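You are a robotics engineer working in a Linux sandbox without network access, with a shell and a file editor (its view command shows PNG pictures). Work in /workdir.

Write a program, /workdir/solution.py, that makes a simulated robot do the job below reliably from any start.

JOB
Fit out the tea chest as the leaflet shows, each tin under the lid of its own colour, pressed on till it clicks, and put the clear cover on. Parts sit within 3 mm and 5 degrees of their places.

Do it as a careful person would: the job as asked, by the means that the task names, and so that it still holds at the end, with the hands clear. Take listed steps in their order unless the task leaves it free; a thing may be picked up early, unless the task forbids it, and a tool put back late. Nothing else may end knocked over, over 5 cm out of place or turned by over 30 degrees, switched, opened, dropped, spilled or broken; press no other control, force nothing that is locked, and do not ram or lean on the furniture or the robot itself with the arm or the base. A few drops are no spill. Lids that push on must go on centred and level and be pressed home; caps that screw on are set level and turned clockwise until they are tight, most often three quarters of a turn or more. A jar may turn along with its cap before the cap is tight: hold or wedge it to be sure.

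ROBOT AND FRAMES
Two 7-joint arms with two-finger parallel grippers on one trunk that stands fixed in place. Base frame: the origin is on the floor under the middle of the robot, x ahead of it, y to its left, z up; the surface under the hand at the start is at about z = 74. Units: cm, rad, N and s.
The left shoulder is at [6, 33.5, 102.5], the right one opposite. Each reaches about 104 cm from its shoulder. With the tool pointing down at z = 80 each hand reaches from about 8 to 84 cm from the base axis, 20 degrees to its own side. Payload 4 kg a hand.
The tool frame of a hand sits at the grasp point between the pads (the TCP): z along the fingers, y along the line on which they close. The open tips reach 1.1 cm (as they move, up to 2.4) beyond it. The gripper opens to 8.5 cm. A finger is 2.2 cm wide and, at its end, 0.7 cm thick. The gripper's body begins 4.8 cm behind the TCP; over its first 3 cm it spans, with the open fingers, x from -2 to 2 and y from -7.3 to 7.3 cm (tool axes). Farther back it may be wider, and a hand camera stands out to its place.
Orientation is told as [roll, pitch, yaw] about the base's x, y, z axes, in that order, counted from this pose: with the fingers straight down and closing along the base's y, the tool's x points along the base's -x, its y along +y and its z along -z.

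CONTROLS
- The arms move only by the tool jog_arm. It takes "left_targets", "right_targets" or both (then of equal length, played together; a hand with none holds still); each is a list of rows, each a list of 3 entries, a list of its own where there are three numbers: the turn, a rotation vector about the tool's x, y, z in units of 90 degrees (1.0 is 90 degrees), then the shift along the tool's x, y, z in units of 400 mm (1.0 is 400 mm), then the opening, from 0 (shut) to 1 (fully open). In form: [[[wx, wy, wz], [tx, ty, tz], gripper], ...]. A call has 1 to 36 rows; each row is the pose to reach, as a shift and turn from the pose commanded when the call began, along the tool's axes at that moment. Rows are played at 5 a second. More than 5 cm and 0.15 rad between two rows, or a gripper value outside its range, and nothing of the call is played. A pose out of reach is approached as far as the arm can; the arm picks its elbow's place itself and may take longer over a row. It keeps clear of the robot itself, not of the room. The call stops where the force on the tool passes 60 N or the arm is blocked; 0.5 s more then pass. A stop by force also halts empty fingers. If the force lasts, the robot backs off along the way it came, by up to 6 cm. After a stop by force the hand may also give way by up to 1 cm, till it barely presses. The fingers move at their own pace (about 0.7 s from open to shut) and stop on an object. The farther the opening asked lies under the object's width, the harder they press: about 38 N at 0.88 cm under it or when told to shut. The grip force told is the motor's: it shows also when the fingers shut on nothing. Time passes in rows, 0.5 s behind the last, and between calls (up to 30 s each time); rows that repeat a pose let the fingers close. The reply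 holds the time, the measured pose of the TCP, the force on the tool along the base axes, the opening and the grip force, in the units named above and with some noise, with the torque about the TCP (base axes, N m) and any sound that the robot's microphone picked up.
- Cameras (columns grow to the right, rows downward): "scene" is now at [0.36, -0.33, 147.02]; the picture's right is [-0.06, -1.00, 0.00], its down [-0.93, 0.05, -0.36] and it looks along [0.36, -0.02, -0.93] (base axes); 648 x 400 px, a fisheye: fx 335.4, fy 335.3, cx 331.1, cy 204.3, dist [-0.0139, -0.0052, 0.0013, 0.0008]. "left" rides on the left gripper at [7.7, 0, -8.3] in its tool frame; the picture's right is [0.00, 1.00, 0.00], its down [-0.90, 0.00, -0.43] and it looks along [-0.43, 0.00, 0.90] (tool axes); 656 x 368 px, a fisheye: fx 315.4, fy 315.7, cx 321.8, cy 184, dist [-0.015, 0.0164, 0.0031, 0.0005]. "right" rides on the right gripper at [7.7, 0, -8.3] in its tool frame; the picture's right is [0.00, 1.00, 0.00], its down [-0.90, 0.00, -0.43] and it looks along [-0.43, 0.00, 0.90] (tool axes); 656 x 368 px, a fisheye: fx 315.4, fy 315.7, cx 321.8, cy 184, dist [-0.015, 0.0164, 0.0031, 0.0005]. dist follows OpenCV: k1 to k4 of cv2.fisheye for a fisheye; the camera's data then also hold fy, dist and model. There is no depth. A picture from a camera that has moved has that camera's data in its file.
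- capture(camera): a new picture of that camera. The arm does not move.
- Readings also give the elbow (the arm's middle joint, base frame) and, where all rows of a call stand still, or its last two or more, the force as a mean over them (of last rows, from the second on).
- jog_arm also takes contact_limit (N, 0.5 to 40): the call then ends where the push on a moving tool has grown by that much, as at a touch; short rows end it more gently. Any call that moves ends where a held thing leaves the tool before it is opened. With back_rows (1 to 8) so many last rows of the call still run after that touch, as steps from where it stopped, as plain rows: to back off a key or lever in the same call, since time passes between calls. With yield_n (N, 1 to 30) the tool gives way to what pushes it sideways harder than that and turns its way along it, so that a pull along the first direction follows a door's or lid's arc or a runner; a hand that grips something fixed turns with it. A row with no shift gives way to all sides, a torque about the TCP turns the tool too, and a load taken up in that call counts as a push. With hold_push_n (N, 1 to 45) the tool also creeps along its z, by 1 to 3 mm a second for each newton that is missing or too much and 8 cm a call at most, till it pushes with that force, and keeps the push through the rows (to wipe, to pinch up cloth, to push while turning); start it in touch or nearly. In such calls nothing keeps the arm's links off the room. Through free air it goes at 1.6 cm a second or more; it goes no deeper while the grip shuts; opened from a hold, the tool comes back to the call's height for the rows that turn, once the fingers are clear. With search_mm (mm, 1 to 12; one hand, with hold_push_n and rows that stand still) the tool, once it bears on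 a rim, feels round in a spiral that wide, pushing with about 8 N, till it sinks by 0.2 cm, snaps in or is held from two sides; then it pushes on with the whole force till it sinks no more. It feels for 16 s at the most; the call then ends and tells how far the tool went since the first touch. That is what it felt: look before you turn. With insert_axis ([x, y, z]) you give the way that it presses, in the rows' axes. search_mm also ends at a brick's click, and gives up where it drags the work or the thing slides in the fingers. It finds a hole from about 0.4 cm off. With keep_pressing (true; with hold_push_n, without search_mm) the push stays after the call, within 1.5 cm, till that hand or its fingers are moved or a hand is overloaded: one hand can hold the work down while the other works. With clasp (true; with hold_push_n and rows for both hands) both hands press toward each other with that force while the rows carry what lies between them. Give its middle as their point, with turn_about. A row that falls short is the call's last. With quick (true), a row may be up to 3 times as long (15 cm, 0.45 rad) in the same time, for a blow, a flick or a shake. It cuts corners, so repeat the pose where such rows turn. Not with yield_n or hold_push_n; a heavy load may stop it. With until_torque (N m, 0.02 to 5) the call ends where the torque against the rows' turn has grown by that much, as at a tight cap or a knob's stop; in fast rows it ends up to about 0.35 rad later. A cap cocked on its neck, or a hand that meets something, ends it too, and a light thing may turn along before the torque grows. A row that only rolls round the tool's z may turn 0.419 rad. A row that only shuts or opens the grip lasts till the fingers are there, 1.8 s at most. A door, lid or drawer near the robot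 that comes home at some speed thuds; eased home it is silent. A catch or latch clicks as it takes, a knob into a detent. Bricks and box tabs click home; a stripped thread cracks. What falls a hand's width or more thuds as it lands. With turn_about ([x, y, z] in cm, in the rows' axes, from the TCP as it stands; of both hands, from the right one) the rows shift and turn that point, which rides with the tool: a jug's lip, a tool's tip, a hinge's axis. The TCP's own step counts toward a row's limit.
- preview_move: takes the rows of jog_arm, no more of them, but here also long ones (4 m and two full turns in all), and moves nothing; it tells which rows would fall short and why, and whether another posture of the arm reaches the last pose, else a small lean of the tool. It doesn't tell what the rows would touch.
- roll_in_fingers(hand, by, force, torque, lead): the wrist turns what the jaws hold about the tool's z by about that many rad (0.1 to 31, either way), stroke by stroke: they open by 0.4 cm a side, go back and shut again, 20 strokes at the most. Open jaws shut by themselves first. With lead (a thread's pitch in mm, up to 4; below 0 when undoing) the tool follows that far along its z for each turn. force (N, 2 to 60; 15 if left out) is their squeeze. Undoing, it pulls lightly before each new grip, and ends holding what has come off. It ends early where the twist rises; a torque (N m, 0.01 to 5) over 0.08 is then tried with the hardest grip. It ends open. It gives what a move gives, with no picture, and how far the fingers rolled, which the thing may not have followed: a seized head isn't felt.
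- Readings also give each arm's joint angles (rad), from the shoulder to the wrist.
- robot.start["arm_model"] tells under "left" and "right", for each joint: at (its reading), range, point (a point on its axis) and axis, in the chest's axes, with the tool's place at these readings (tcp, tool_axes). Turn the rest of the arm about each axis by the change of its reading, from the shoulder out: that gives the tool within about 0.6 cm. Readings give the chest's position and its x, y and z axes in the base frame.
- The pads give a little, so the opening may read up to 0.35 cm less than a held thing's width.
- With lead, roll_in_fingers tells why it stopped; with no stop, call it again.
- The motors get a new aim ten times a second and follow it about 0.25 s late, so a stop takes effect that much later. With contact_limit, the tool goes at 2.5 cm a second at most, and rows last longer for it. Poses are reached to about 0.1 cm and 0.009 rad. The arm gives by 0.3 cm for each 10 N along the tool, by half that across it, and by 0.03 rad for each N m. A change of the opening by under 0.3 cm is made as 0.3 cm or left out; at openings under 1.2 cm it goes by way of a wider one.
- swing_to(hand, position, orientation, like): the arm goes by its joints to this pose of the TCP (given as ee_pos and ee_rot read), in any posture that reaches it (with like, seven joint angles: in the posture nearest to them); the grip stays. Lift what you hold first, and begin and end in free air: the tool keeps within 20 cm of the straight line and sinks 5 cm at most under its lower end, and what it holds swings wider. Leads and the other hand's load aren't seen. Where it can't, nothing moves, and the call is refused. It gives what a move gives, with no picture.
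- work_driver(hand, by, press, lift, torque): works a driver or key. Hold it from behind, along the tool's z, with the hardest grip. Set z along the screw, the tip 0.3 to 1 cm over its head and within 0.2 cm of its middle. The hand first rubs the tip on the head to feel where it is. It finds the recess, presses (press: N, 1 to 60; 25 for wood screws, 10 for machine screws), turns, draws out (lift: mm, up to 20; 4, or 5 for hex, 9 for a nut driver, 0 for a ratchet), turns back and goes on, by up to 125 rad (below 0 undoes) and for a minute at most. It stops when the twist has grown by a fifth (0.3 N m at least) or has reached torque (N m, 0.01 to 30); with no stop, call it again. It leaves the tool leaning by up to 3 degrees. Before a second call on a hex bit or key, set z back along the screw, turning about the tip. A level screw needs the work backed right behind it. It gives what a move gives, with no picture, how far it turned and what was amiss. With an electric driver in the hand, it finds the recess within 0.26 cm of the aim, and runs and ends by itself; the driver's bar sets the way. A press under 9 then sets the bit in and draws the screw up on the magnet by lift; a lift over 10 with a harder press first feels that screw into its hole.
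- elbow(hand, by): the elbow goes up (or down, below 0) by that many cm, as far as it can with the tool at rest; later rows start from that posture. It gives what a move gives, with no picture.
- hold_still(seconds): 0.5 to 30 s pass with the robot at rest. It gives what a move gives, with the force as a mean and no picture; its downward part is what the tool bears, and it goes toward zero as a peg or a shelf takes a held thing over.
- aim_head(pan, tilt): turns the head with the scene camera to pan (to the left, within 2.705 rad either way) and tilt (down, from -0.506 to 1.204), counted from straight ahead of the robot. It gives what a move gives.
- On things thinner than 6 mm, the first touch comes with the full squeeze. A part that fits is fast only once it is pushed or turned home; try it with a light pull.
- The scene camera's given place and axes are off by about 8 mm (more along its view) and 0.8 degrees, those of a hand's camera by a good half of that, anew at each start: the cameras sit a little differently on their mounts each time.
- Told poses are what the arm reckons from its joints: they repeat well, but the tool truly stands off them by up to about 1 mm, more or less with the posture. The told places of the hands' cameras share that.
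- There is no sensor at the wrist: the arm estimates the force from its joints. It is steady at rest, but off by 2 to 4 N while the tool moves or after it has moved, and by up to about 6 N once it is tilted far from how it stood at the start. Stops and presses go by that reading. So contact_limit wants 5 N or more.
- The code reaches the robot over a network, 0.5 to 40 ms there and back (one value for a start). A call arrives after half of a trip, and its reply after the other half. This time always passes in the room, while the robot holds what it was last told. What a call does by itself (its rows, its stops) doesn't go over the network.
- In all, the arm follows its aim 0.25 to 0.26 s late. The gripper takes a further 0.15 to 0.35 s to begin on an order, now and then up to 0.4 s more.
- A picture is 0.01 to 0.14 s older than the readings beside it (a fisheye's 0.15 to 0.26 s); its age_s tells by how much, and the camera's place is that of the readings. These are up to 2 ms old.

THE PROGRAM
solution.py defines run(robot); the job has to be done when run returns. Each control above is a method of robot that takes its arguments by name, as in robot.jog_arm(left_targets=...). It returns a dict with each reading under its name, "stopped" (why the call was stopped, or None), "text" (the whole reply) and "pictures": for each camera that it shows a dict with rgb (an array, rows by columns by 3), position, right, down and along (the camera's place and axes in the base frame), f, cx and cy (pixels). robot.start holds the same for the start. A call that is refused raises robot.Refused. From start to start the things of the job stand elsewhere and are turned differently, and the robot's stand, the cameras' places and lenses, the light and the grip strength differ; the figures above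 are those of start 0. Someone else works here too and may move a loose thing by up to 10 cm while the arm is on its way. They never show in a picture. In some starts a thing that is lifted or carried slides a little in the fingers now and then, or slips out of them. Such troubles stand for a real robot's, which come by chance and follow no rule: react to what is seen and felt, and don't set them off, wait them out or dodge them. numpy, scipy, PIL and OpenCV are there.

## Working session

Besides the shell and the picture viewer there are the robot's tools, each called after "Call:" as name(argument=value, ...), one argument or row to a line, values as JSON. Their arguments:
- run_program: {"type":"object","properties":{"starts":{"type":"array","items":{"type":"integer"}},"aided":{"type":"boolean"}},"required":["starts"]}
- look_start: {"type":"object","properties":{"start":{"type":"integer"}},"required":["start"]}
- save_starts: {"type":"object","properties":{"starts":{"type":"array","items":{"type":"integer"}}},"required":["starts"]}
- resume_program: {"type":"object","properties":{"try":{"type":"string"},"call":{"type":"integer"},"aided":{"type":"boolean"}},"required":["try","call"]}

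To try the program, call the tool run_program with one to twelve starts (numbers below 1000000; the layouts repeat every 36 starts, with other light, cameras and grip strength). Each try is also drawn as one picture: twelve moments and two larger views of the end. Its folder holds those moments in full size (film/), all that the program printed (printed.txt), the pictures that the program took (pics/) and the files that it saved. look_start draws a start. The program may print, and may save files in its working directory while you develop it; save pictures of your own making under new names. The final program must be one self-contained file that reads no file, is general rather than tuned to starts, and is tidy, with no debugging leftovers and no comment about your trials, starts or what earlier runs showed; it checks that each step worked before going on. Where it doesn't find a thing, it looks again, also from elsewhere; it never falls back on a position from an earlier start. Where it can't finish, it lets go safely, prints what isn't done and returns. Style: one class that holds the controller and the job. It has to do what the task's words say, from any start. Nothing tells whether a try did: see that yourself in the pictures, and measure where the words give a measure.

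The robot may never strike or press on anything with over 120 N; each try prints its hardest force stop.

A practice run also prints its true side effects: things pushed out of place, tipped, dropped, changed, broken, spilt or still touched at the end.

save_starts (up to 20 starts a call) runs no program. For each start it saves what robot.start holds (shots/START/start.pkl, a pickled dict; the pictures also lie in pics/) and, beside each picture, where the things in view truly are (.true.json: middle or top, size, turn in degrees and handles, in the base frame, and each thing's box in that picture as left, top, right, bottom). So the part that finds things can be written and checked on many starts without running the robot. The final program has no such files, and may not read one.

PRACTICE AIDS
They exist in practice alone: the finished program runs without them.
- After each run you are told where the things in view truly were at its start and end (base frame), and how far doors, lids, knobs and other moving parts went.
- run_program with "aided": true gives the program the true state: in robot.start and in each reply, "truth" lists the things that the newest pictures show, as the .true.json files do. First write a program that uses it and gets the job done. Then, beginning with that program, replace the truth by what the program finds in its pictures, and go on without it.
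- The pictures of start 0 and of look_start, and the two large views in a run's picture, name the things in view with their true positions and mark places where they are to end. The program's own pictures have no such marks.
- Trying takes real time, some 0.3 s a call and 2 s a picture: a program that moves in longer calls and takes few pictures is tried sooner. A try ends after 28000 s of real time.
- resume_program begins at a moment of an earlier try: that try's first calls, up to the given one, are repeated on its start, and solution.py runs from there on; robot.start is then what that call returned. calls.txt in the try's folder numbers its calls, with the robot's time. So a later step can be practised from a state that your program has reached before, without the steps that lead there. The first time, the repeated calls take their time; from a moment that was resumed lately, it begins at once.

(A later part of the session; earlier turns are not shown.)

```bash
cd /workdir; sed -n 1,135p dev/job.py
```

```text
"""Fit out the tea chest as its leaflet shows: dividers, tins, lids, scoop, cover.

Lengths are in cm, angles in rad. A pose is a 4x4 matrix. A part's frame has its origin in the
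middle of its underside, z up. The chest's x points to the scoop's bay and its y to the back row.
"""
import itertools
import re
from types import SimpleNamespace

import cv2
import numpy as np
from scipy.ndimage import gaussian_filter1d, map_coordinates
from scipy.spatial.transform import Rotation

PI = np.pi
UP = np.array([0.0, 0.0, 1.0])
CIRCLE = np.arange(24) * PI / 12
inv = np.linalg.inv
norm = np.linalg.norm

# The robot.
SIDE = {"left": 1, "right": -1}
TOOL_DOWN = np.diag([-1.0, 1.0, -1.0, 1.0])
SHOULDER = np.array([6.0, 33.3, 102.5])
UPPER_ARM, FOREARM, WRIST_LENGTH = 42.1, 31.4, 30.95
REACH_MIN, REACH_MAX, STEEPEST = 25.5, 72.3, 1.42
CAMERA_PLACE, CAMERA_TILT = (7.7, 0.0, -8.25), 0.445
TABLE = 74.0
TABLE_HALF, TABLE_FROM_LEAFLET = np.array([40, 60]), (3, -20, 0)
CLEAR, FAR = TABLE + 8.0, 200.0
ELBOW_UP = [0.0, 0.3, 0.0, 1.5, 0.0, 1.4, 0.0]

# The kit, as the leaflet shows it.
FLOOR, LEDGE, RIM = 0.75, 2.72, 4.2
BASE_HALF, LIP_HALF, INSIDE_HALF = (13.65, 8.05), (12.75, 7.13), (11.84, 6.24)
SLOTS = (-5.6, 0.9, 7.4)
LONG_PLACE, SCOOP_PLACE = -1.85, 10.15
CELLS = {"red": (-8.85, 3.25), "green": (-2.35, 3.25), "yellow": (4.15, 3.25),
         "blue": (-8.85, -3.25), "white": (-2.35, -3.25), "purple": (4.15, -3.25)}
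HALF_LENGTH = {"short": 6.55, "long": 10.3}
RACK_ROWS, RACK_FLOOR = (-4.5, -1.5, 1.5, 4.5), 1.8
LID_SEAT = 4.1
SCOOP_TILT, BOWL_PLAY = 0.29, 0.42

# Solids of a thing: middle x, y, half length, half width, corner radius, bottom, top.
SOLIDS = {
    "short": [(0, 0, 6.55, 0.25, 0, 0, 3.4)],
    "long": [(0, 0, 10.3, 0.25, 0, 0, 3.4)],
    "tin": [(0, 0, 0, 0, 2.6, 0, 4.1), (0, 0, 0, 0, 2.45, 4.1, 5.2)],
    "lid": [(0, 0, 0, 0, 2.75, 0, 1.3)],
    "scoop": [(-1.4, 0, 3.6, 0.6, 0, 0, 1.6), (3.55, 0, 0, 0, 1.35, 0, 2.2)],
    "cover": [(0, 0, 3.0, 0.7, 0, 4.5, 6.0), (0, 0, 13.45, 7.85, 0, 0, 4.5)],
    "rack": [(0, 0, 5.8, 6.2, 0, 0, RACK_FLOOR)] + [
        (x, y, 0.8, 1.15 if abs(y) < 4 else 0.45, 0, RACK_FLOOR, 2.8)
        for x in (-4.9, 4.9) for y in (-5.3, -3, 0, 3, 5.3)],
    "leaflet": [(0, 8.5 + d / 2, 21, 8.5 - d / 2, 0, 0, 1.75 * (d + 1)) for d in range(15)],
    "chest": [(0, 0, *BASE_HALF, 0, 0, FLOOR)] + [
        wall for (a, b), top in ((BASE_HALF, LEDGE), (LIP_HALF, RIM)) for s in (-1, 1) for wall in (
            (s * (a + INSIDE_HALF[0]) / 2, 0, (a - INSIDE_HALF[0]) / 2, b, 0, 0, top),
            (0, s * (b + INSIDE_HALF[1]) / 2, a, (b - INSIDE_HALF[1]) / 2, 0, 0, top))],
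}
HAND_BODY = [(0, 0, 2, 7.3, 0, -7.8, -4.8), (0, 0, 0, 0, 4.5, -24, -7.8), (8.25, 0, 2.25, 5, 0, -12, -6)]
ROUND = ("tin", "lid")
# Narrow gaps that tell which way round a thing is: a point in each, and the direction across it.
GAPS = {
    "chest": [(x, y, RIM, 1, 0, 0) for x in SLOTS for y in (-6.4, 6.4)] + [(-12.0, 0, RIM, 0, 1, 0)],
    "short": [(0, 0, z, 1, 0, 0) for z in (2.3, 2.7, 3.1)],
    "long": [(x - LONG_PLACE, 0, z, 1, 0, 0) for x in SLOTS for z in (0.3, 0.7, 1.1)],
}
# Where the fingertips take a part: x, z, the tool's yaw, and how much that way is to be avoided.
GRASPS = {**{kind: [(0, 1.9, 0, 0), (0, 1.9, PI, 0)] for kind in HALF_LENGTH},
          "tin": [(0, 4.2, 0, 0)], "lid": [(0, 0.25, 0, 0)], "scoop": [(-3.8, 0.7, PI, 0), (-3.8, 0.7, 0, 3)],
          "cover": [(0, 4.7, k * PI / 2, 1.5 * (k % 2)) for k in range(4)]}
# Width between the pads when held, the extra opening on the way in, and how deep a part goes in.
WIDTH = {"short": 0.5, "long": 0.5, "tin": 4.9, "lid": 5.5, "scoop": 1.2, "cover": 1.4}
GAP = {"short": 1.4, "long": 1.4, "tin": 2.0, "lid": 1.6, "scoop": 1.8, "cover": 2.0}
DEPTH = {"short": 3.45, "long": 3.45, "tin": 3.45, "lid": 1.1, "scoop": 3.45, "cover": 3.5}
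# The heights above its place at which a divider enters slots, and above which a part counts as jammed.
ENTRIES = {"short": (3.45,), "long": (3.45, 1.7)}
JAMMED = {"short": 1.1, "long": 2.0, "tin": 0.7, "lid": 0.7, "scoop": 0.3, "cover": 1.0}
# Where to seek a part in the chest that is not at its place, and the share of edges that a thing must show.
STRAYS = {"scoop": [(x, y) for y in (0, 0.5, 1) for x in (0, -0.5, 0.5, -1, 1)],
          **{kind: [(0, 0), (0.3, 0), (-0.3, 0), (0, 0.3), (0, -0.3)] for kind in ROUND}}
SEEN = 0.42
# The share of a fallen part that the pictures must show for it to be plainly there, or to be worth a try.
PLAIN, FAINT = 0.3, 0.15
# How the pose of a fallen part is varied to find its edges: about these points, by these yaws, pitches and rolls.
TRIALS = {**{kind: ([(0, 0, 0), (0, 0, 3.4)], [0], [0], np.linspace(-1.5, 1.5, 11)) for kind in HALF_LENGTH},
          "lid": ([(0, 0, 0.65)], [0], (0, -0.2, 0.2), (0, -0.2, 0.2)),
          "cover": ([(x, 0, 5.25) for x in (-3, 3)], (0, -0.25, 0.25), (0, -0.3, 0.3, -0.6, 0.6), (0, -0.3, 0.3))}
# How high over its place a part may be measured and still count as seated.
SEATED = 0.4
# The cost above which a pinch is not worth trying at first.
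HOPELESS = 16

# Colours in log units from the table's: red less green, blue less green, darkest, brightest.
COLOURS = [
    ("table", 0, 0, -0.7, 0.3), ("table", 0.09, 0.05, -0.1, 0.3),
    ("red", 1.3, 0.05, -1.0, 0), ("green", -0.42, -0.42, -1.0, 0),
    ("yellow", 0.4, -1.05, -0.5, 0.45), ("blue", -0.35, 0.62, -0.9, 0),
    ("purple", 0.56, 0.75, -0.8, 0.1), ("white", 0.25, 0.06, 0, 0.9),
    ("wood", 0.62, -0.32, -1.2, 0.1), ("wood", 0.78, -0.6, -1.7, -0.6),
    ("pale", 0.4, -0.22, -0.15, 0.7), ("tea", 0.43, 0.01, -0.85, -0.5),
    ("tea", 0.13, -0.31, -0.55, -0.25), ("brass", 0.2, -0.75, -1.1, -0.5),
    ("brass", 0.7, -1.35, -1.4, -0.3), ("dark", 0.13, 0.09, -2.5, -0.9),
]
# Kinds of edge, told by what falls from its inner to its outer side.
REDNESS, BRIGHTNESS, DARKNESS, HUE, ANY = range(5)


class TeaChestJob:
    """Sees, plans and moves; holds all that is known of the things on the table."""

    def __init__(self, robot):
        self.robot = robot
        self.state = dict(robot.start)
        self.opening = {hand: 8.5 for hand in SIDE}
        self.held = {hand: None for hand in SIDE}
        self.table = np.array([60, 0, TABLE])
        self.searches = 0
        self.clicked = False
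        mount = np.eye(4)
        mount[:3, :3] = Rotation.from_euler("zy", [PI / 2, -CAMERA_TILT]).as_matrix()
        mount[:3, 3] = CAMERA_PLACE
        self.mount = {hand: mount for hand in SIDE}
        self.chest, self.rack, self.leaflet = (self.thing(k) for k in ("chest", "rack", "leaflet"))
        self.dividers = [self.thing("short", home=(x, 0, FLOOR, PI / 2)) for x in SLOTS]
        self.dividers.append(self.thing("long", home=(LONG_PLACE, 0, FLOOR)))
        self.tins = {c: self.thing("tin", c, (*at, FLOOR)) for c, at in CELLS.items()}
        self.lids = {c: self.thing("lid", c, (*at, FLOOR + LID_SEAT)) for c, at in CELLS.items()}
        self.scoop = self.thing("scoop", home=(SCOOP_PLACE, 0, FLOOR, PI / 2))
        self.cover = self.thing("cover", home=(0, 0, LEDGE))
        self.parts = [*self.dividers, *self.tins.values(), *self.lids.values(),
                      self.scoop, self.cover]
```

```bash
cd /workdir; sed -n 1490,1815p dev/job.py
```

```text
            part.pose = None
            self.park(plan.hand)
            return giver
        self.held[giver] = None
        self.set_opening(giver, opening)
        self.move(giver, self.tool(giver) @ self.frame(z=-9), step=1.0)
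        self.park(giver)
        return plan.hand

    def recover(self, part):
        """Find a part that may lie anyhow; unless it stands in its place, the rack or the open, stand it up."""
        self.find_fallen(part)
        middle = self.middle(part)
        at_home = inv(self.chest.pose @ part.home) @ part.pose
        lined_up = abs(at_home[0, 0]) if part.kind in ("short", "cover") else at_home[0, 0]
        if (norm(self.apply(at_home, middle) - middle) < 0.6 and at_home[2, 2] > 0.98
                and (part.kind in ROUND or lined_up > 0.98) and part.kind != "lid" and part.doubt != "wrong"):
            part.pose = self.chest.pose @ part.home @ self.frame(*at_home[:2, 3], 0, self.figures(at_home)[3])
            part.stage = "done" if part.doubt == "unseen" else "placed"
            return
        x, y, z, yaw, _, _ = self.figures(part.pose)
        in_rack = part.kind in HALF_LENGTH and norm(self.rack.pose[:2, 3] - (x, y)) < 6
        floor, leeway = (TABLE + RACK_FLOOR, 4) if in_rack else (TABLE, 1)
        if part.pose[2, 2] > 1 - 0.001 * leeway and abs(z - floor) < 0.1 * leeway and len(part.missed) % 3 < 2:
            part.pose, part.stage = self.frame(x, y, floor, yaw), "ready"
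            return
        plan = self.plan_fetch(part) if len(part.missed) % 3 < 2 else None
        if not plan:
            self.shove(part)
            return
        hand = plan.hand
        self.take_over(hand)
        if self.pick(part, plan, plan.pick @ self.frame(z=-5)):
            if plan.passing:
                hand = self.hand_over(hand, part, plan.passing)
            if self.holds(hand):
                self.put_down(hand)
            self.park(hand)

    # ---------------------------------------------------------------- putting in place

    def measure_grip(self, view, part):
        """Find how far the part has sunk or tipped in the fingers; gives whether it was seen."""
        held = view.tool @ part.grip
        tips = self.apply(view.tool, (self.tip(part.grasp.width) - 0.5) * UP)
        pivot = inv(held) @ self.frame(*tips, self.yaw(view.tool))
        best, most = held, 0.5
        for sunk in (0,) if part is self.scoop else (0, 0.5, 1.0):
            pose, share, _ = self.fit([view], part, self.raised(held, -sunk),
                                      (0.015, 0.2, 0.15, 0, 0.01, 0), (10, 6, 4, 4), pivot)
            if share > most:
                best, most = pose, share + 0.15
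        part.grip[[0, 2]] = (inv(view.tool) @ best)[[0, 2]]
        return most > 0.5

    def measure_chest(self, views):
        """Refine the chest's pose; gives whether the pictures show it where it was."""
        pose, share = self.fit_level(views, self.chest, self.chest.pose, (4, 3, 2.5, 2))
        if share > 0.5:
            self.note(self.chest, pose)
        return share > 0.5

    def line_up(self, hand, part):
        """Hold the part over its place and measure both; gives the pose to bring it to, or None."""
        def effort(home):
            pose = self.chest.pose @ home @ inv(part.grip)
            twist = self.twist(hand, pose)
            return self.reach_cost(hand, pose, 5) + 0.15 * (abs(twist - now) + abs(twist - PI))

        now = self.twist(hand, self.tool(hand))
        home, chest_seen = min(self.homes(part), key=effort), False
        for attempt in range(4):
            hover = self.raised(self.chest.pose @ home @ inv(part.grip), DEPTH[part.kind] + 2.5 + 1.5 * attempt)
            if part.kind in ("lid", "cover"):
                hover = self.raised(hover, 1.0) @ self.frame(x=-3.0 if part.kind == "lid" else 5.0)
            self.travel(hand, self.within_reach(hand, hover))
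            if not self.holds(hand):
                break
            view = self.look(hand)
            seen = part.kind in HALF_LENGTH or self.measure_grip(view, part)
            chest_seen = self.measure_chest([self.past_load(view)]) or chest_seen
            target = self.chest.pose @ home
            if part.kind == "lid" and chest_seen:
                tin = self.tins[part.colour]
                pose, share = self.fit_level([view], tin, tin.pose)
                tin.pose, seen = (pose, seen) if share > SEEN else (tin.pose, False)
                target[:2, 3] = tin.pose[:2, 3]
            if not chest_seen:
                chest_seen = self.find_anywhere(hand, self.chest)
            elif seen or attempt > 1 and part.jams:
                return target
        part.jams += self.held[hand] is not None
        return None

    def holding(self, part, pose, height=0.0, shift=0.0):
        """The tool's pose with the held part this high over a pose, and shifted along its length."""
        return self.raised(pose @ self.frame(shift), height) @ inv(part.grip)

    def height_over(self, part, pose):
        return (self.tool(part.hand) - self.holding(part, pose))[2, 3]

    def lower(self, part, target, depth):
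        """Bring the held part straight down to the target; a divider goes to and fro where it enters slots."""
        sway = min(0.1 + 0.05 * part.jams, 0.2)
        poses = [self.holding(part, target, depth + (1.6 if part.kind in HALF_LENGTH else 0.6))]
        for entry in ENTRIES.get(part.kind, ()):
            poses += self.line(poses[-1], self.holding(part, target, entry + 0.1), 0.4)
            poses += [self.holding(part, target, entry + 0.1 - 0.06 * k, sway * np.sin(k * PI / 4))
                      for k in range(1, 13)]
        poses += self.line(poses[-1], self.holding(part, target, -0.03 if part is self.scoop else -0.3), 0.4)
        if self.move(part.hand, poses[0], step=1.2, rest=1):
            self.jog(part.hand, poses[1:], contact_limit=8)

    def work_home(self, divider, target):
        """Push the long divider on, to and fro, if a notch has caught; pulled out, it would take the chest along."""
        for sway in (0.2, 0.25, 0.3):
            height = self.height_over(divider, target)
            if 0.25 < height < JAMMED["long"] and self.holds(divider.hand):
                self.jog(divider.hand, [self.holding(divider, target, z, sway * np.sin(k * PI / 4))
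                                        for k, z in enumerate(np.arange(height, -0.4, -0.04))], contact_limit=22)

    def touching(self, pose, point):
        """The tool's pose, shifted so that the lowest of the shut fingertips is at this point."""
        tips = self.apply(pose, self.hand_points(0))
        return self.frame(*point - tips[tips[:, 2] < tips[:, 2].min() + 0.15].mean(0)) @ pose

    def press(self, hand, lid):
        """Press a lid home with the shut fingertips; gives whether it clicked or will sink no further.

        The push slants toward the shoulder, since the arm gives outward under it.
        """
        touch = self.touching(self.tool(hand), self.apply(lid.pose, 1.3 * UP))
        outward = self.to_wrist(hand, touch)[:2] / norm(self.to_wrist(hand, touch)[:2])
        self.set_opening(hand, 0)
        self.move(hand, self.raised(touch, 0.4), step=1.0, rest=1)
        self.move(hand, self.frame(*-0.9 * outward, -4.9) @ touch, step=0.155, contact_limit=38)
        home = self.clicked or self.state["stopped"] and abs(self.tool(hand)[2, 3] - touch[2, 3]) < 0.25
        self.move(hand, self.raised(touch, 4), step=1.0)
        return bool(home)

    def place(self, hand, part):
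        """Carry the part to the chest and put it in; if it jams, take it out again."""
        target = self.line_up(hand, part)
        if target is None:
            return
        self.clicked = False
        self.lower(part, target, DEPTH[part.kind])
        if part.kind == "long":
            self.work_home(part, target)
        if not self.holds(hand):
            return
        if self.height_over(part, target) > JAMMED[part.kind]:
            self.move(hand, self.holding(part, target, DEPTH[part.kind] + 6), step=1.0)
            part.jams += 1
            if part.jams % 2 == 0:
                part.stage = "astray"
            return
        self.release(hand, self.chest.pose @ part.home if part is self.scoop else target)
        part.fast = part.kind == "lid" and (self.press(hand, part) or self.press(hand, part))
        part.stage = "placed" if part.fast or part.kind != "lid" else "astray"

    # ---------------------------------------------------------------- checking

    def offset(self, views, part):
        """Measure a part in the chest: how far it is off its place, level and upward; None if it is not seen."""
        pose, share = max((self.fit_level(views, part, part.pose @ self.frame(*stray), (6, 4, 3, 2), rise=0.3)
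                           for stray in STRAYS.get(part.kind, [()])), key=lambda fit: fit[1])
        if share < SEEN:
            return None
        x, y, z, yaw, _, _ = self.figures(inv(self.chest.pose @ part.home) @ pose)
        part.pose = self.raised(pose, -z)
        if part.fast:
            self.tins[part.colour].pose = self.raised(part.pose, -LID_SEAT)
        return max(np.hypot(x, y), 0 if part.kind in ROUND else 3.4 * abs(np.sin(yaw))), z

    def find_caught(self, views, divider):
        """Measure a divider that is over its place but has caught on an edge; gives whether it is so."""
        home, half = self.chest.pose @ divider.home, HALF_LENGTH[divider.kind]
        guesses = [home @ self.frame(z=z + half * abs(pitch), pitch=pitch)
                   for z in (0, 1.7) for pitch in (0, 0.1, -0.1, 0.26, -0.26)]
        pose, share, _ = max((self.fit(views, divider, guess, (0.5, 0.2, 0.3, 0.02, 0.03, 0), (6, 4, 3, 2))
                              for guess in guesses), key=lambda fit: fit[1])
        if share > 0.6:
            divider.pose = pose
        return share > 0.6

    def adjust(self, part):
        """Set a part right where it stands in the chest: the long divider, a tin, or a lid with its tin."""
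        hand, home = part.hand, self.chest.pose @ part.home
        part.pose = self.frame(*self.figures(part.pose)[:4])
        target = self.frame(*home[:3, 3], self.figures(part.pose if part.kind in ROUND else home)[3])
        plan = SimpleNamespace(hand=hand, pick=part.pose @ part.grasp.pose, grasp=part.grasp,
                               opening=part.grasp.width + 1.0)
        if self.grab(part, plan):
            if part.kind == "long":
                self.work_home(part, target)
            else:
                self.move(hand, self.raised(self.tool(hand), 0.6))
                self.lower(part, target, 0)
            self.release(hand, target)

    def nudge(self, scoop):
        """Push the scoop to its place with an edge of the shut fingertips, dipped into its bowl."""
        def effort(hand, pose):
            room = self.clearance(self.apply(push @ pose, self.hand_points(0)), self.scenery(scoop)).min()
            return (self.reach_cost(hand, pose, 4) + 0.15 * abs(self.twist(hand, pose) - PI)
                    + 10 * max(0, -room) + 0.5 * (hand != scoop.hand))

        target = self.chest.pose @ scoop.home
        way = (target - scoop.pose)[:3, 3]
        push = self.frame(*way * (1 + BOWL_PLAY / norm(way)))
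        dips = [self.touching(scoop.pose @ self.frame(roll=0.35 * s) @ self.frame(yaw=turn) @ TOOL_DOWN,
                              self.apply(scoop.pose, (3.55, -0.41 * s, 1.85)))
                for s in (-1, 1) for turn in (-PI / 2, PI / 2)]
        hand, dip = min(itertools.product(SIDE, dips), key=lambda option: effort(*option))
        self.take_over(hand)
        scoop.hand, self.opening[hand] = hand, 0
        self.travel(hand, self.raised(dip, 3))
        if self.move(hand, dip, step=0.4, contact_limit=8):
            self.move(hand, push @ dip, step=0.15, contact_limit=8)
            scoop.pose = target
        self.move(hand, self.raised(dip, 4), step=1.0)

    def check(self, part):
        """See from two sides that a part sits in its place, and set it right if it is only shifted or caught."""
        self.take_over(part.hand)
        movable = part.kind in ROUND or part is self.scoop
        doubt, caught = "unseen", False
        for attempt in range(5):
            views = [self.look_at(part.hand, part, 19 + attempt, aside) for aside in (-5, 5)]
            if not self.measure_chest(views):
                self.find_anywhere(part.hand, self.chest)
                continue
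            offset = self.offset(views, part)
            seated = offset and (offset[1] < SEATED or part.fast)
            if seated and offset[0] < (0.17 if movable and attempt < 3 else 0.3):
                part.stage = "done"
                return
            doubt = "wrong" if offset else doubt
            caught = part.kind in HALF_LENGTH and attempt > 0 and self.find_caught(views, part)
            if caught and part.kind == "short":
                part.stage = "ready"
                return
            if attempt < 4 and (caught or seated and movable):
                (self.nudge if part is self.scoop else self.adjust)(part)
        if caught:
            raise RuntimeError("the long divider is stuck")
        if not part.fast:
            part.stage, part.doubt = "astray", doubt

    def inspect(self):
        """See that nothing in the chest was pushed off its place by what came after it."""
        views = self.survey(self.scoop.hand, self.apply(self.chest.pose, 4 * UP), 23, 6)
        chest_seen = self.measure_chest(views)
        for part in (*self.lids.values(), self.scoop):
            offset = self.offset(views, part) if chest_seen else None
            part.stage = "done" if offset and offset[0] < 0.22 and offset[1] < SEATED else "placed"
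        for part in (*self.lids.values(), self.scoop):
            self.install(part)

    # ---------------------------------------------------------------- the job

    def bring(self, part):
        """Take an upright part to its place; if it does not get there, set it down on the table."""
        if part is self.cover:
            self.inspect()
        plan = self.approach(part)
        if plan and self.pick(part, plan):
            if part.grasp.direct:
                self.place(plan.hand, part)
            if self.holds(plan.hand):
                self.put_down(plan.hand)
        elif len(part.missed) % 3 == 2 and not part.racked:
            part.stage = "astray"

    def stand_down(self):
        """Set down whatever is held and take both hands out of the way."""
        for hand in sorted(SIDE, key=lambda hand: self.held[hand] is not None):
            try:
                if self.holds(hand):
                    self.put_down(hand)
                self.park(hand)
            except self.robot.Refused as trouble:
                print(f"The {hand} arm stays where it is:", trouble)

    def install(self, part):
        """Get a part into its place, going on from wherever it ends up if it slips or jams."""
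        for _ in range(20):
            try:
                if part.stage == "astray":
                    self.recover(part)
                elif part.stage == "ready":
                    self.bring(part)
                if part.stage == "placed":
                    self.check(part)
            except self.robot.Refused:
                self.stand_down()
            if part.stage in ("placed", "done"):
                return
            if any(self.held.values()):
                break
        raise RuntimeError(f"the {part.name} could not be put in its place")

    def take_stock(self):
        missing = self.overview([self.leaflet, self.chest, self.rack, *self.parts[4:]])
        if missing:
            raise RuntimeError("not found: " + ", ".join(t.name for t in missing))
        for hand in ("right", "left"):
            self.calibrate(hand)
        self.find("left", self.leaflet)

    def run(self):
        try:
            self.take_stock()
            for part in self.parts:
                self.install(part)
        except Exception as trouble:
            print("Stopped:", trouble)
        self.stand_down()
        left = [part.name for part in self.parts if part.stage != "done"]
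        print("Not done: " + ", ".join(left) if left else "The tea chest is fitted out.")


def run(robot):
    TeaChestJob(robot).run()
```

```bash
cd /workdir; awk '/=== inspect \(call 381/,0' runs/041_start67/log.txt | grep -v "fit .* lid" | awk '/fit scoop/{ if ($3<0.6) next } {print}' | cut -c1-190 | head -150
```

```text
=== inspect (call 381)
  [382] t697 survey>travel 7  R [46.55 -6.5  90.93] [0.003, -0.003, 1.33] F[-0.3, -0.1, -1.4] w8.53 g0.0
  [383] look right (survey)
  [384] t700 survey>travel 15  R [56.8  -0.88 90.84] [0.003, 0.0, 2.878] F[-0.6, 0.0, -1.5] w8.53 g0.0
  [385] look right (survey)
  [386] t704 survey>travel 15  R [59.74 -5.35 90.79] [0.003, 0.002, -1.854] F[-0.4, -1.3, -1.9] w8.53 g0.0
  [387] look right (survey)
  [388] t707 survey>travel 15  R [ 49.25 -10.69  90.89] [0.003, 0.0, -0.303] F[-1.1, -0.6, -2.2] w8.53 g0.1
  [389] look right (survey)
    fit chest 0.75 (53.20 -5.76 74.00 | -92.0 -0.0 0.0) err[0.   0.04 0.  ] -0.0deg shift (0.00 0.00 0.00 | 0.0 -0.0 0.0)
    fit chest 0.73 (53.20 -5.76 74.00 | -92.0 -0.0 0.0) err[0.   0.04 0.  ] -0.0deg shift (0.00 0.00 0.00 | 0.0 -0.0 0.0)
    offset red lid 0.07,+0.04 (-8.83 3.32 4.85 | -45.0 -0.0 0.0)
    offset green lid 0.14,+0.05 (-2.42 3.37 4.85 | -45.0 -0.0 0.0)
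    offset yellow lid 0.04,+0.07 (4.19 3.26 4.85 | -45.0 -0.0 0.0)
    offset blue lid 0.04,+0.03 (-8.83 -3.28 4.85 | -135.0 -0.0 0.0)
    offset white lid 0.12,+0.07 (-2.42 -3.15 4.85 | -45.0 -0.0 0.0)
    offset purple lid 0.13,+0.05 (4.24 -3.15 4.85 | -45.0 -0.0 0.0)
    fit scoop 0.66 (53.02 -16.07 74.69 | -4.0 -0.0 0.0) err[ 0.12 -0.37 -0.01] 7.0deg shift (0.00 0.00 0.00 | 0.0 -0.0 0.0)
    fit scoop 0.68 (53.02 -16.08 74.69 | -3.8 -0.0 0.0) err[ 0.12 -0.38 -0.01] 7.2deg shift (0.00 0.00 0.00 | 0.0 -0.0 0.0)
    fit scoop 0.66 (53.02 -16.07 74.69 | -4.0 -0.0 0.0) err[ 0.12 -0.37 -0.01] 7.0deg shift (0.00 0.00 0.00 | 0.0 -0.0 0.0)
    fit scoop 0.68 (53.02 -16.08 74.69 | -3.8 -0.0 0.0) err[ 0.12 -0.38 -0.01] 7.2deg shift (0.00 0.00 0.00 | 0.0 -0.0 0.0)
    fit scoop 0.68 (53.02 -16.06 74.69 | -4.2 -0.0 0.0) err[ 0.12 -0.36 -0.01] 6.8deg shift (0.00 0.00 0.00 | 0.0 -0.0 0.0)
    fit scoop 0.68 (53.02 -16.08 74.69 | -3.8 -0.0 0.0) err[ 0.12 -0.38 -0.01] 7.2deg shift (0.00 0.00 0.00 | 0.0 -0.0 0.0)
    fit scoop 0.85 (53.06 -15.68 74.72 | -10.2 -0.0 0.0) err[0.16 0.02 0.02] 0.8deg shift (0.00 0.00 0.00 | 0.0 -0.0 0.0)
    fit scoop 0.93 (53.06 -15.69 74.72 | -10.1 -0.0 0.0) err[0.16 0.01 0.02] 0.9deg shift (0.00 0.00 0.00 | 0.0 -0.0 0.0)
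    fit scoop 0.84 (53.06 -15.67 74.71 | -10.1 -0.0 0.0) err[0.16 0.03 0.01] 0.9deg shift (0.00 0.00 0.00 | 0.0 -0.0 0.0)
    fit scoop 0.93 (53.06 -15.69 74.72 | -10.1 -0.0 0.0) err[0.16 0.01 0.02] 0.9deg shift (0.00 0.00 0.00 | 0.0 -0.0 0.0)
    fit scoop 0.84 (53.06 -15.69 74.72 | -10.0 -0.0 0.0) err[0.16 0.01 0.02] 1.0deg shift (0.00 0.00 0.00 | 0.0 -0.0 0.0)
    offset scoop 0.48,-0.03 (9.93 0.21 0.75 | 81.9 -0.0 0.0)
=== scoop (call 389)
  [390] t713 look_at>travel 7  R [ 53.72 -20.98  85.95] [-0.003, 0.302, -0.307] F[-2.0, -0.9, -1.5] w8.53 g0.0
  [391] look right (look_at)
  [392] t715 look_at>travel 6  R [ 56.75 -11.36  85.97] [-0.002, 0.302, -0.307] F[-1.0, -1.5, -2.1] w8.53 g0.0
  [393] look right (look_at)
    fit chest 0.95 (53.17 -5.82 74.00 | -92.2 -0.0 0.0) err[-0.03 -0.02  0.  ] -0.2deg shift (0.00 0.00 0.00 | 0.0 -0.0 0.0)
    fit chest 0.94 (53.17 -5.82 74.00 | -92.2 -0.0 0.0) err[-0.03 -0.02  0.  ] -0.2deg shift (0.00 0.00 0.00 | 0.0 -0.0 0.0)
    fit scoop 0.96 (53.01 -15.71 74.72 | -10.5 -0.0 0.0) err[ 0.11 -0.01  0.02] 0.5deg shift (0.00 0.00 0.00 | 0.0 -0.0 0.0)
    fit scoop 0.92 (53.00 -15.71 74.73 | -10.5 -0.0 0.0) err[ 0.1  -0.01  0.03] 0.5deg shift (0.00 0.00 0.00 | 0.0 -0.0 0.0)
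    fit scoop 0.90 (53.00 -15.71 74.72 | -10.5 -0.0 0.0) err[ 0.1  -0.01  0.02] 0.5deg shift (0.00 0.00 0.00 | 0.0 -0.0 0.0)
    fit scoop 0.92 (53.00 -15.71 74.73 | -10.5 -0.0 0.0) err[ 0.1  -0.01  0.03] 0.5deg shift (0.00 0.00 0.00 | 0.0 -0.0 0.0)
    fit scoop 0.95 (53.01 -15.71 74.72 | -10.5 -0.0 0.0) err[ 0.11 -0.01  0.02] 0.5deg shift (0.00 0.00 0.00 | 0.0 -0.0 0.0)
    fit scoop 0.92 (53.00 -15.71 74.73 | -10.5 -0.0 0.0) err[ 0.1  -0.01  0.03] 0.5deg shift (0.00 0.00 0.00 | 0.0 -0.0 0.0)
    fit scoop 0.65 (53.05 -15.51 74.70 | -14.0 -0.0 0.0) err[0.15 0.19 0.  ] -3.0deg shift (0.00 0.00 0.00 | 0.0 -0.0 0.0)
    offset scoop 0.49,-0.02 (9.89 0.21 0.75 | 81.7 -0.0 0.0)
  [394] t721 nudge>travel 22  R [ 56.56 -14.52  85.17] [-0.251, -0.063, -3.106] F[-1.1, -2.1, -1.5] w0.0 g34.9
  [395] t725 nudge>travel 19  R [ 56.5  -16.57  82.26] [-0.002, -0.344, 1.391] F[-1.0, -2.7, -1.2] w0.0 g34.7
  [396] t727 nudge>move 8 {'contact_limit': 8} R [ 56.47 -16.6   79.23] [0.002, -0.353, 1.389] F[-2.7, -2.8, -0.6] w0.0 g34.4
  [397] t729 nudge>move 5 {'contact_limit': 8} R [ 56.05 -16.88  79.33] [-0.002, -0.356, 1.393] F[0.5, 0.4, -0.2] w0.0 g34.6
  [398] t730 nudge>move 4  R [ 56.37 -16.77  83.21] [0.001, -0.344, 1.382] F[-1.6, -2.6, -2.0] w0.0 g34.9
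  [399] t733 look_at>travel 9  R [ 57.86 -14.78  86.9 ] [0.0, 0.297, 1.384] F[0.2, 0.9, -1.5] w8.48 g0.0
  [400] look right (look_at)
  [401] t734 look_at>travel 6  R [ 48.08 -12.98  86.94] [0.002, 0.306, 1.377] F[0.6, 0.5, -1.7] w8.48 g0.0
  [402] look right (look_at)
    fit chest 0.99 (53.13 -5.81 74.00 | -92.1 -0.0 0.0) err[-0.07 -0.01  0.  ] -0.1deg shift (0.00 0.00 0.00 | 0.0 -0.0 0.0)
    fit chest 0.87 (53.13 -5.80 74.00 | -92.0 -0.0 0.0) err[-0.07  0.    0.  ] -0.0deg shift (0.00 0.00 0.00 | 0.0 -0.0 0.0)
    fit scoop 0.64 (52.69 -16.16 74.80 | -3.1 -0.0 0.0) err[-0.01 -0.46  0.1 ] 7.9deg shift (0.00 0.00 0.00 | 0.0 -0.0 0.0)
    fit scoop 0.62 (52.69 -16.16 74.80 | -3.0 -0.0 0.0) err[-0.01 -0.46  0.1 ] 8.0deg shift (0.00 0.00 0.00 | 0.0 -0.0 0.0)
    fit scoop 0.60 (52.69 -16.15 74.80 | -2.9 -0.0 0.0) err[-0.01 -0.45  0.1 ] 8.1deg shift (0.00 0.00 0.00 | 0.0 -0.0 0.0)
    offset scoop 0.22,+0.05 (10.36 -0.07 0.75 | 89.1 -0.0 0.0)
  [403] t740 nudge>travel 21  R [ 55.29 -15.65  84.97] [0.138, -0.312, -2.046] F[0.6, 0.7, -1.7] w0.0 g28.2
  [404] t742 nudge>travel 8  R [ 56.15 -16.12  82.23] [0.0, -0.349, -1.627] F[0.3, -0.1, -2.2] w0.0 g28.1
  [405] t745 nudge>move 8 {'contact_limit': 8} R [ 56.27 -16.04  80.21] [0.0, -0.35, -1.626] F[0.0, 0.8, -0.6] w0.0 g28.5  !! stopped in row 8 (right hand): touch
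  [406] t746 nudge>move 4  R [ 56.19 -16.27  83.29] [0.0, -0.351, -1.618] F[0.6, 1.4, -1.5] w0.0 g28.8
  [407] t748 look_at>travel 9  R [ 47.83 -17.81  87.9 ] [-0.002, 0.3, -1.62] F[-1.4, -1.6, -0.9] w8.53 g0.0
  [408] look right (look_at)
  [409] t750 look_at>travel 6  R [ 57.78 -18.38  87.91] [-0.002, 0.3, -1.62] F[-1.1, -2.6, -1.8] w8.53 g0.1
  [410] look right (look_at)
    fit chest 0.97 (53.11 -5.77 74.00 | -92.0 -0.0 0.0) err[-0.09  0.03  0.  ] -0.0deg shift (0.00 0.00 0.00 | 0.0 -0.0 0.0)
    fit chest 0.95 (53.11 -5.77 74.00 | -92.0 -0.0 0.0) err[-0.09  0.03  0.  ] -0.0deg shift (0.00 0.00 0.00 | 0.0 -0.0 0.0)
    fit scoop 0.60 (52.68 -16.20 74.76 | -1.0 -0.0 0.0) err[-0.02 -0.5   0.06] 10.0deg shift (0.00 0.00 0.00 | 0.0 -0.0 0.0)
    fit scoop 0.63 (52.68 -16.21 74.78 | -0.9 -0.0 0.0) err[-0.02 -0.51  0.08] 10.1deg shift (0.00 0.00 0.00 | 0.0 -0.0 0.0)
    fit scoop 0.77 (52.73 -15.63 74.79 | -10.1 -0.0 0.0) err[0.03 0.07 0.09] 0.9deg shift (0.00 0.00 0.00 | 0.0 -0.0 0.0)
    fit scoop 0.84 (52.73 -15.63 74.79 | -10.1 -0.0 0.0) err[0.03 0.07 0.09] 0.9deg shift (0.00 0.00 0.00 | 0.0 -0.0 0.0)
    fit scoop 0.69 (52.95 -15.65 74.48 | -6.9 -0.0 0.0) err[ 0.25  0.05 -0.22] 4.1deg shift (0.00 0.00 0.00 | 0.0 -0.0 0.0)
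    offset scoop 0.48,+0.04 (9.87 -0.04 0.75 | 81.9 -0.0 0.0)
  [411] t756 nudge>travel 21  R [ 56.45 -16.63  85.09] [-0.143, -0.316, 1.831] F[-1.4, -2.9, -1.0] w0.0 g33.7
  [412] t758 nudge>travel 8  R [ 56.13 -16.55  82.22] [0.0, -0.349, 1.391] F[-1.9, -2.3, -1.1] w0.0 g34.4
  [413] t760 nudge>move 8 {'contact_limit': 8} R [ 56.21 -16.41  79.29] [0.0, -0.349, 1.391] F[-0.6, -2.1, -0.3] w0.0 g34.8
  [414] t762 nudge>move 6 {'contact_limit': 8} R [ 56.18 -16.87  79.32] [0.002, -0.354, 1.396] F[-1.1, 2.4, -0.7] w0.0 g34.7
  [415] t763 nudge>move 4  R [ 56.24 -16.77  83.17] [0.0, -0.349, 1.393] F[-1.4, -2.2, -0.7] w0.0 g34.9
  [416] t766 look_at>travel 9  R [ 57.8  -14.96  88.92] [-0.003, 0.3, 1.391] F[-0.5, 0.5, -2.5] w8.53 g0.0
  [417] look right (look_at)
  [418] t767 look_at>travel 6  R [ 47.98 -13.22  88.95] [0.007, 0.3, 1.394] F[0.6, 0.2, -2.2] w8.53 g0.1
  [419] look right (look_at)
    fit chest 0.99 (53.11 -5.81 74.00 | -92.1 -0.0 0.0) err[-0.09 -0.01  0.  ] -0.1deg shift (0.00 0.00 0.00 | 0.0 -0.0 0.0)
    fit chest 0.99 (53.11 -5.81 74.00 | -92.1 -0.0 0.0) err[-0.09 -0.01  0.  ] -0.1deg shift (0.00 0.00 0.00 | 0.0 -0.0 0.0)
    fit scoop 0.64 (52.69 -16.15 74.67 | -3.4 -0.0 0.0) err[-0.01 -0.45 -0.03] 7.6deg shift (0.00 0.00 0.00 | 0.0 -0.0 0.0)
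    fit scoop 0.64 (52.69 -16.13 74.67 | -3.3 -0.0 0.0) err[-0.01 -0.43 -0.03] 7.7deg shift (0.00 0.00 0.00 | 0.0 -0.0 0.0)
    fit scoop 0.68 (52.67 -16.15 74.70 | -3.3 -0.0 0.0) err[-0.03 -0.45 -0.  ] 7.7deg shift (0.00 0.00 0.00 | 0.0 -0.0 0.0)
    fit scoop 0.62 (52.69 -16.14 74.67 | -3.2 -0.0 0.0) err[-0.01 -0.44 -0.03] 7.8deg shift (0.00 0.00 0.00 | 0.0 -0.0 0.0)
    offset scoop 0.18,-0.08 (10.33 -0.05 0.75 | 88.8 -0.0 0.0)
    plan cover right cost 2.1 pick (80.18 -45.36 81.32 | -169.9 11.5 0.0)
  [420] t773 approach>travel 20  R [ 81.26 -45.12  88.01] [0.0, 0.202, -2.964] F[-0.4, -0.8, -1.9] w8.53 g0.1
  [421] look right (approach)
    search cover 0.95 (81.29 -45.17 74.00 | 13.6 -0.0 0.0) err[-0.01  0.23  0.  ] -0.4deg
    fit cover 1.00 (81.19 -45.41 74.00 | 14.2 -0.0 0.0) err[-0.11 -0.01  0.  ] 0.2deg
    fit cover 0.25 (81.16 -45.42 74.00 | 14.2 -0.0 0.0) err[-0.14 -0.02  0.  ] 0.2deg
  [422] t775 look_at>travel 6  R [ 79.84 -45.57  97.86] [0.007, 0.297, -2.963] F[0.3, -1.0, -1.3] w8.53 g0.1
  [423] look right (look_at)
    search cover 0.88 (81.45 -45.25 74.00 | -166.0 -0.0 0.0) err[0.15 0.15 0.  ] -0.0deg
    plan cover right cost 1.8 pick (80.98 -45.36 81.32 | -166.0 11.5 0.0)
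  [424] t778 approach>travel 6  R [ 80.77 -45.01  89.29] [0.002, 0.206, -2.892] F[0.1, -1.1, -1.3] w8.53 g0.1
  [425] look right (approach)
    search cover 0.92 (81.09 -45.65 74.00 | -166.4 -0.0 0.0) err[-0.21 -0.25  0.  ] -0.4deg
    fit cover 1.00 (81.28 -45.38 74.00 | -165.8 -0.0 0.0) err[-0.02  0.02  0.  ] 0.2deg
    fit cover 0.50 (81.33 -45.37 74.00 | -165.7 -0.0 0.0) err[0.03 0.03 0.  ] 0.3deg
    plan cover right cost 1.8 pick (80.86 -45.49 81.32 | -165.7 11.5 0.0)
  [426] t780 grab>travel 5  R [ 80.84 -45.48  83.75] [0.0, 0.196, -2.892] F[0.1, -1.5, -1.8] w3.44 g0.1
  [427] t782 grab>move 5 {'contact_limit': 10} R [ 80.88 -45.47  81.33] [0.0, 0.196, -2.892] F[0.7, -1.2, -1.4] w3.44 g0.0
  [428] t783 grab>set_opening 2  R [ 80.9  -45.48  81.46] [-0.005, 0.204, -2.894] F[0.2, -0.4, -1.4] w1.41 g43.3
  [429] t784 pick>move 3  R [ 80.88 -45.45  83.24] [-0.005, 0.201, -2.892] F[-1.0, -0.9, -4.3] w1.41 g42.7
  [430] t790 line_up>travel 25  R [53.44 -1.27 92.2 ] [-0.005, 0.203, -1.613] F[-1.3, -0.7, -4.8] w1.41 g42.8
  [431] look right (line_up)
    fit cover 1.00 (53.41 -0.83 84.72 | -92.4 0.3 -0.3) err[-0.08  0.06 -0.08] 0.6deg
    fit cover 1.00 (53.40 -0.86 84.67 | -92.4 -0.0 -0.3) err[-0.08  0.04 -0.13] 0.6deg
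    fit cover 1.00 (53.40 -0.89 84.61 | -92.4 -0.3 -0.3) err[-0.08  0.02 -0.19] 0.6deg
    grip cover True change (-0.00 0.00 0.00 | 0.0 -0.0 0.0)
    fit chest 0.94 (53.17 -5.73 74.00 | -92.0 -0.0 0.0) err[-0.03  0.07  0.  ] -0.0deg
    fit chest 0.94 (53.17 -5.73 74.00 | -92.0 -0.0 0.0) err[-0.03  0.07  0.  ] -0.0deg
  [432] t792 lower>move 7  R [53.18 -6.14 88.33] [0.003, 0.192, -1.607] F[-1.1, -1.9, -4.7] w1.41 g43.7
  [433] t795 place>lower 11 {'contact_limit': 8} R [53.18 -6.12 84.24] [0.001, 0.202, -1.6] F[-0.8, -2.7, -3.0] w1.41 g42.8  !! stopped in row 11 (right hand): touch
  [434] t797 release>set_opening 2  R [53.19 -6.12 84.25] [0.001, 0.202, -1.6] F[-1.0, -2.2, -0.7] w2.44 g0.1
  [435] t798 release>move 3  R [53.16 -6.12 87.79] [0.003, 0.204, -1.6] F[-1.3, -1.4, -1.4] w2.44 g0.1
  [436] t799 look_at>travel 5  R [48.31 -7.77 91.69] [0.0, 0.298, -1.602] F[-1.3, -2.8, -1.2] w8.53 g0.1
  [437] look right (look_at)
  [438] t801 look_at>travel 6  R [58.34 -8.19 91.64] [0.0, 0.298, -1.602] F[-0.6, -3.6, -1.6] w8.53 g0.1
  [439] look right (look_at)
    fit chest 0.84 (53.16 -5.81 74.00 | -92.1 -0.0 0.0) err[-0.04 -0.01  0.  ] -0.1deg shift (0.00 0.00 0.00 | 0.0 -0.0 0.0)
    fit chest 0.68 (53.16 -5.79 74.00 | -92.1 -0.0 0.0) err[-0.04  0.01  0.  ] -0.1deg shift (0.00 0.00 0.00 | 0.0 -0.0 0.0)
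    fit cover 1.00 (53.17 -5.70 76.74 | -91.8 -0.0 0.0) err[-0.03  0.1  -0.06] 0.2deg shift (0.00 0.00 0.00 | 0.0 -0.0 0.0)
    fit cover 1.00 (53.17 -5.70 76.74 | -91.9 -0.0 0.0) err[-0.03  0.1  -0.06] 0.1deg shift (0.00 0.00 0.00 | 0.0 -0.0 0.0)
    offset cover 0.09,+0.02 (-0.09 0.01 2.72 | 0.3 -0.0 0.0)
  [440] t805 park>travel 17  R [ 40.91 -50.96  97.  ] [-0.003, -0.002, -3.141] F[-0.9, 0.0, -2.3] w8.53 g0.0
The tea chest is fitted out.
calls 440 cpu 91 robot time 805.3
```

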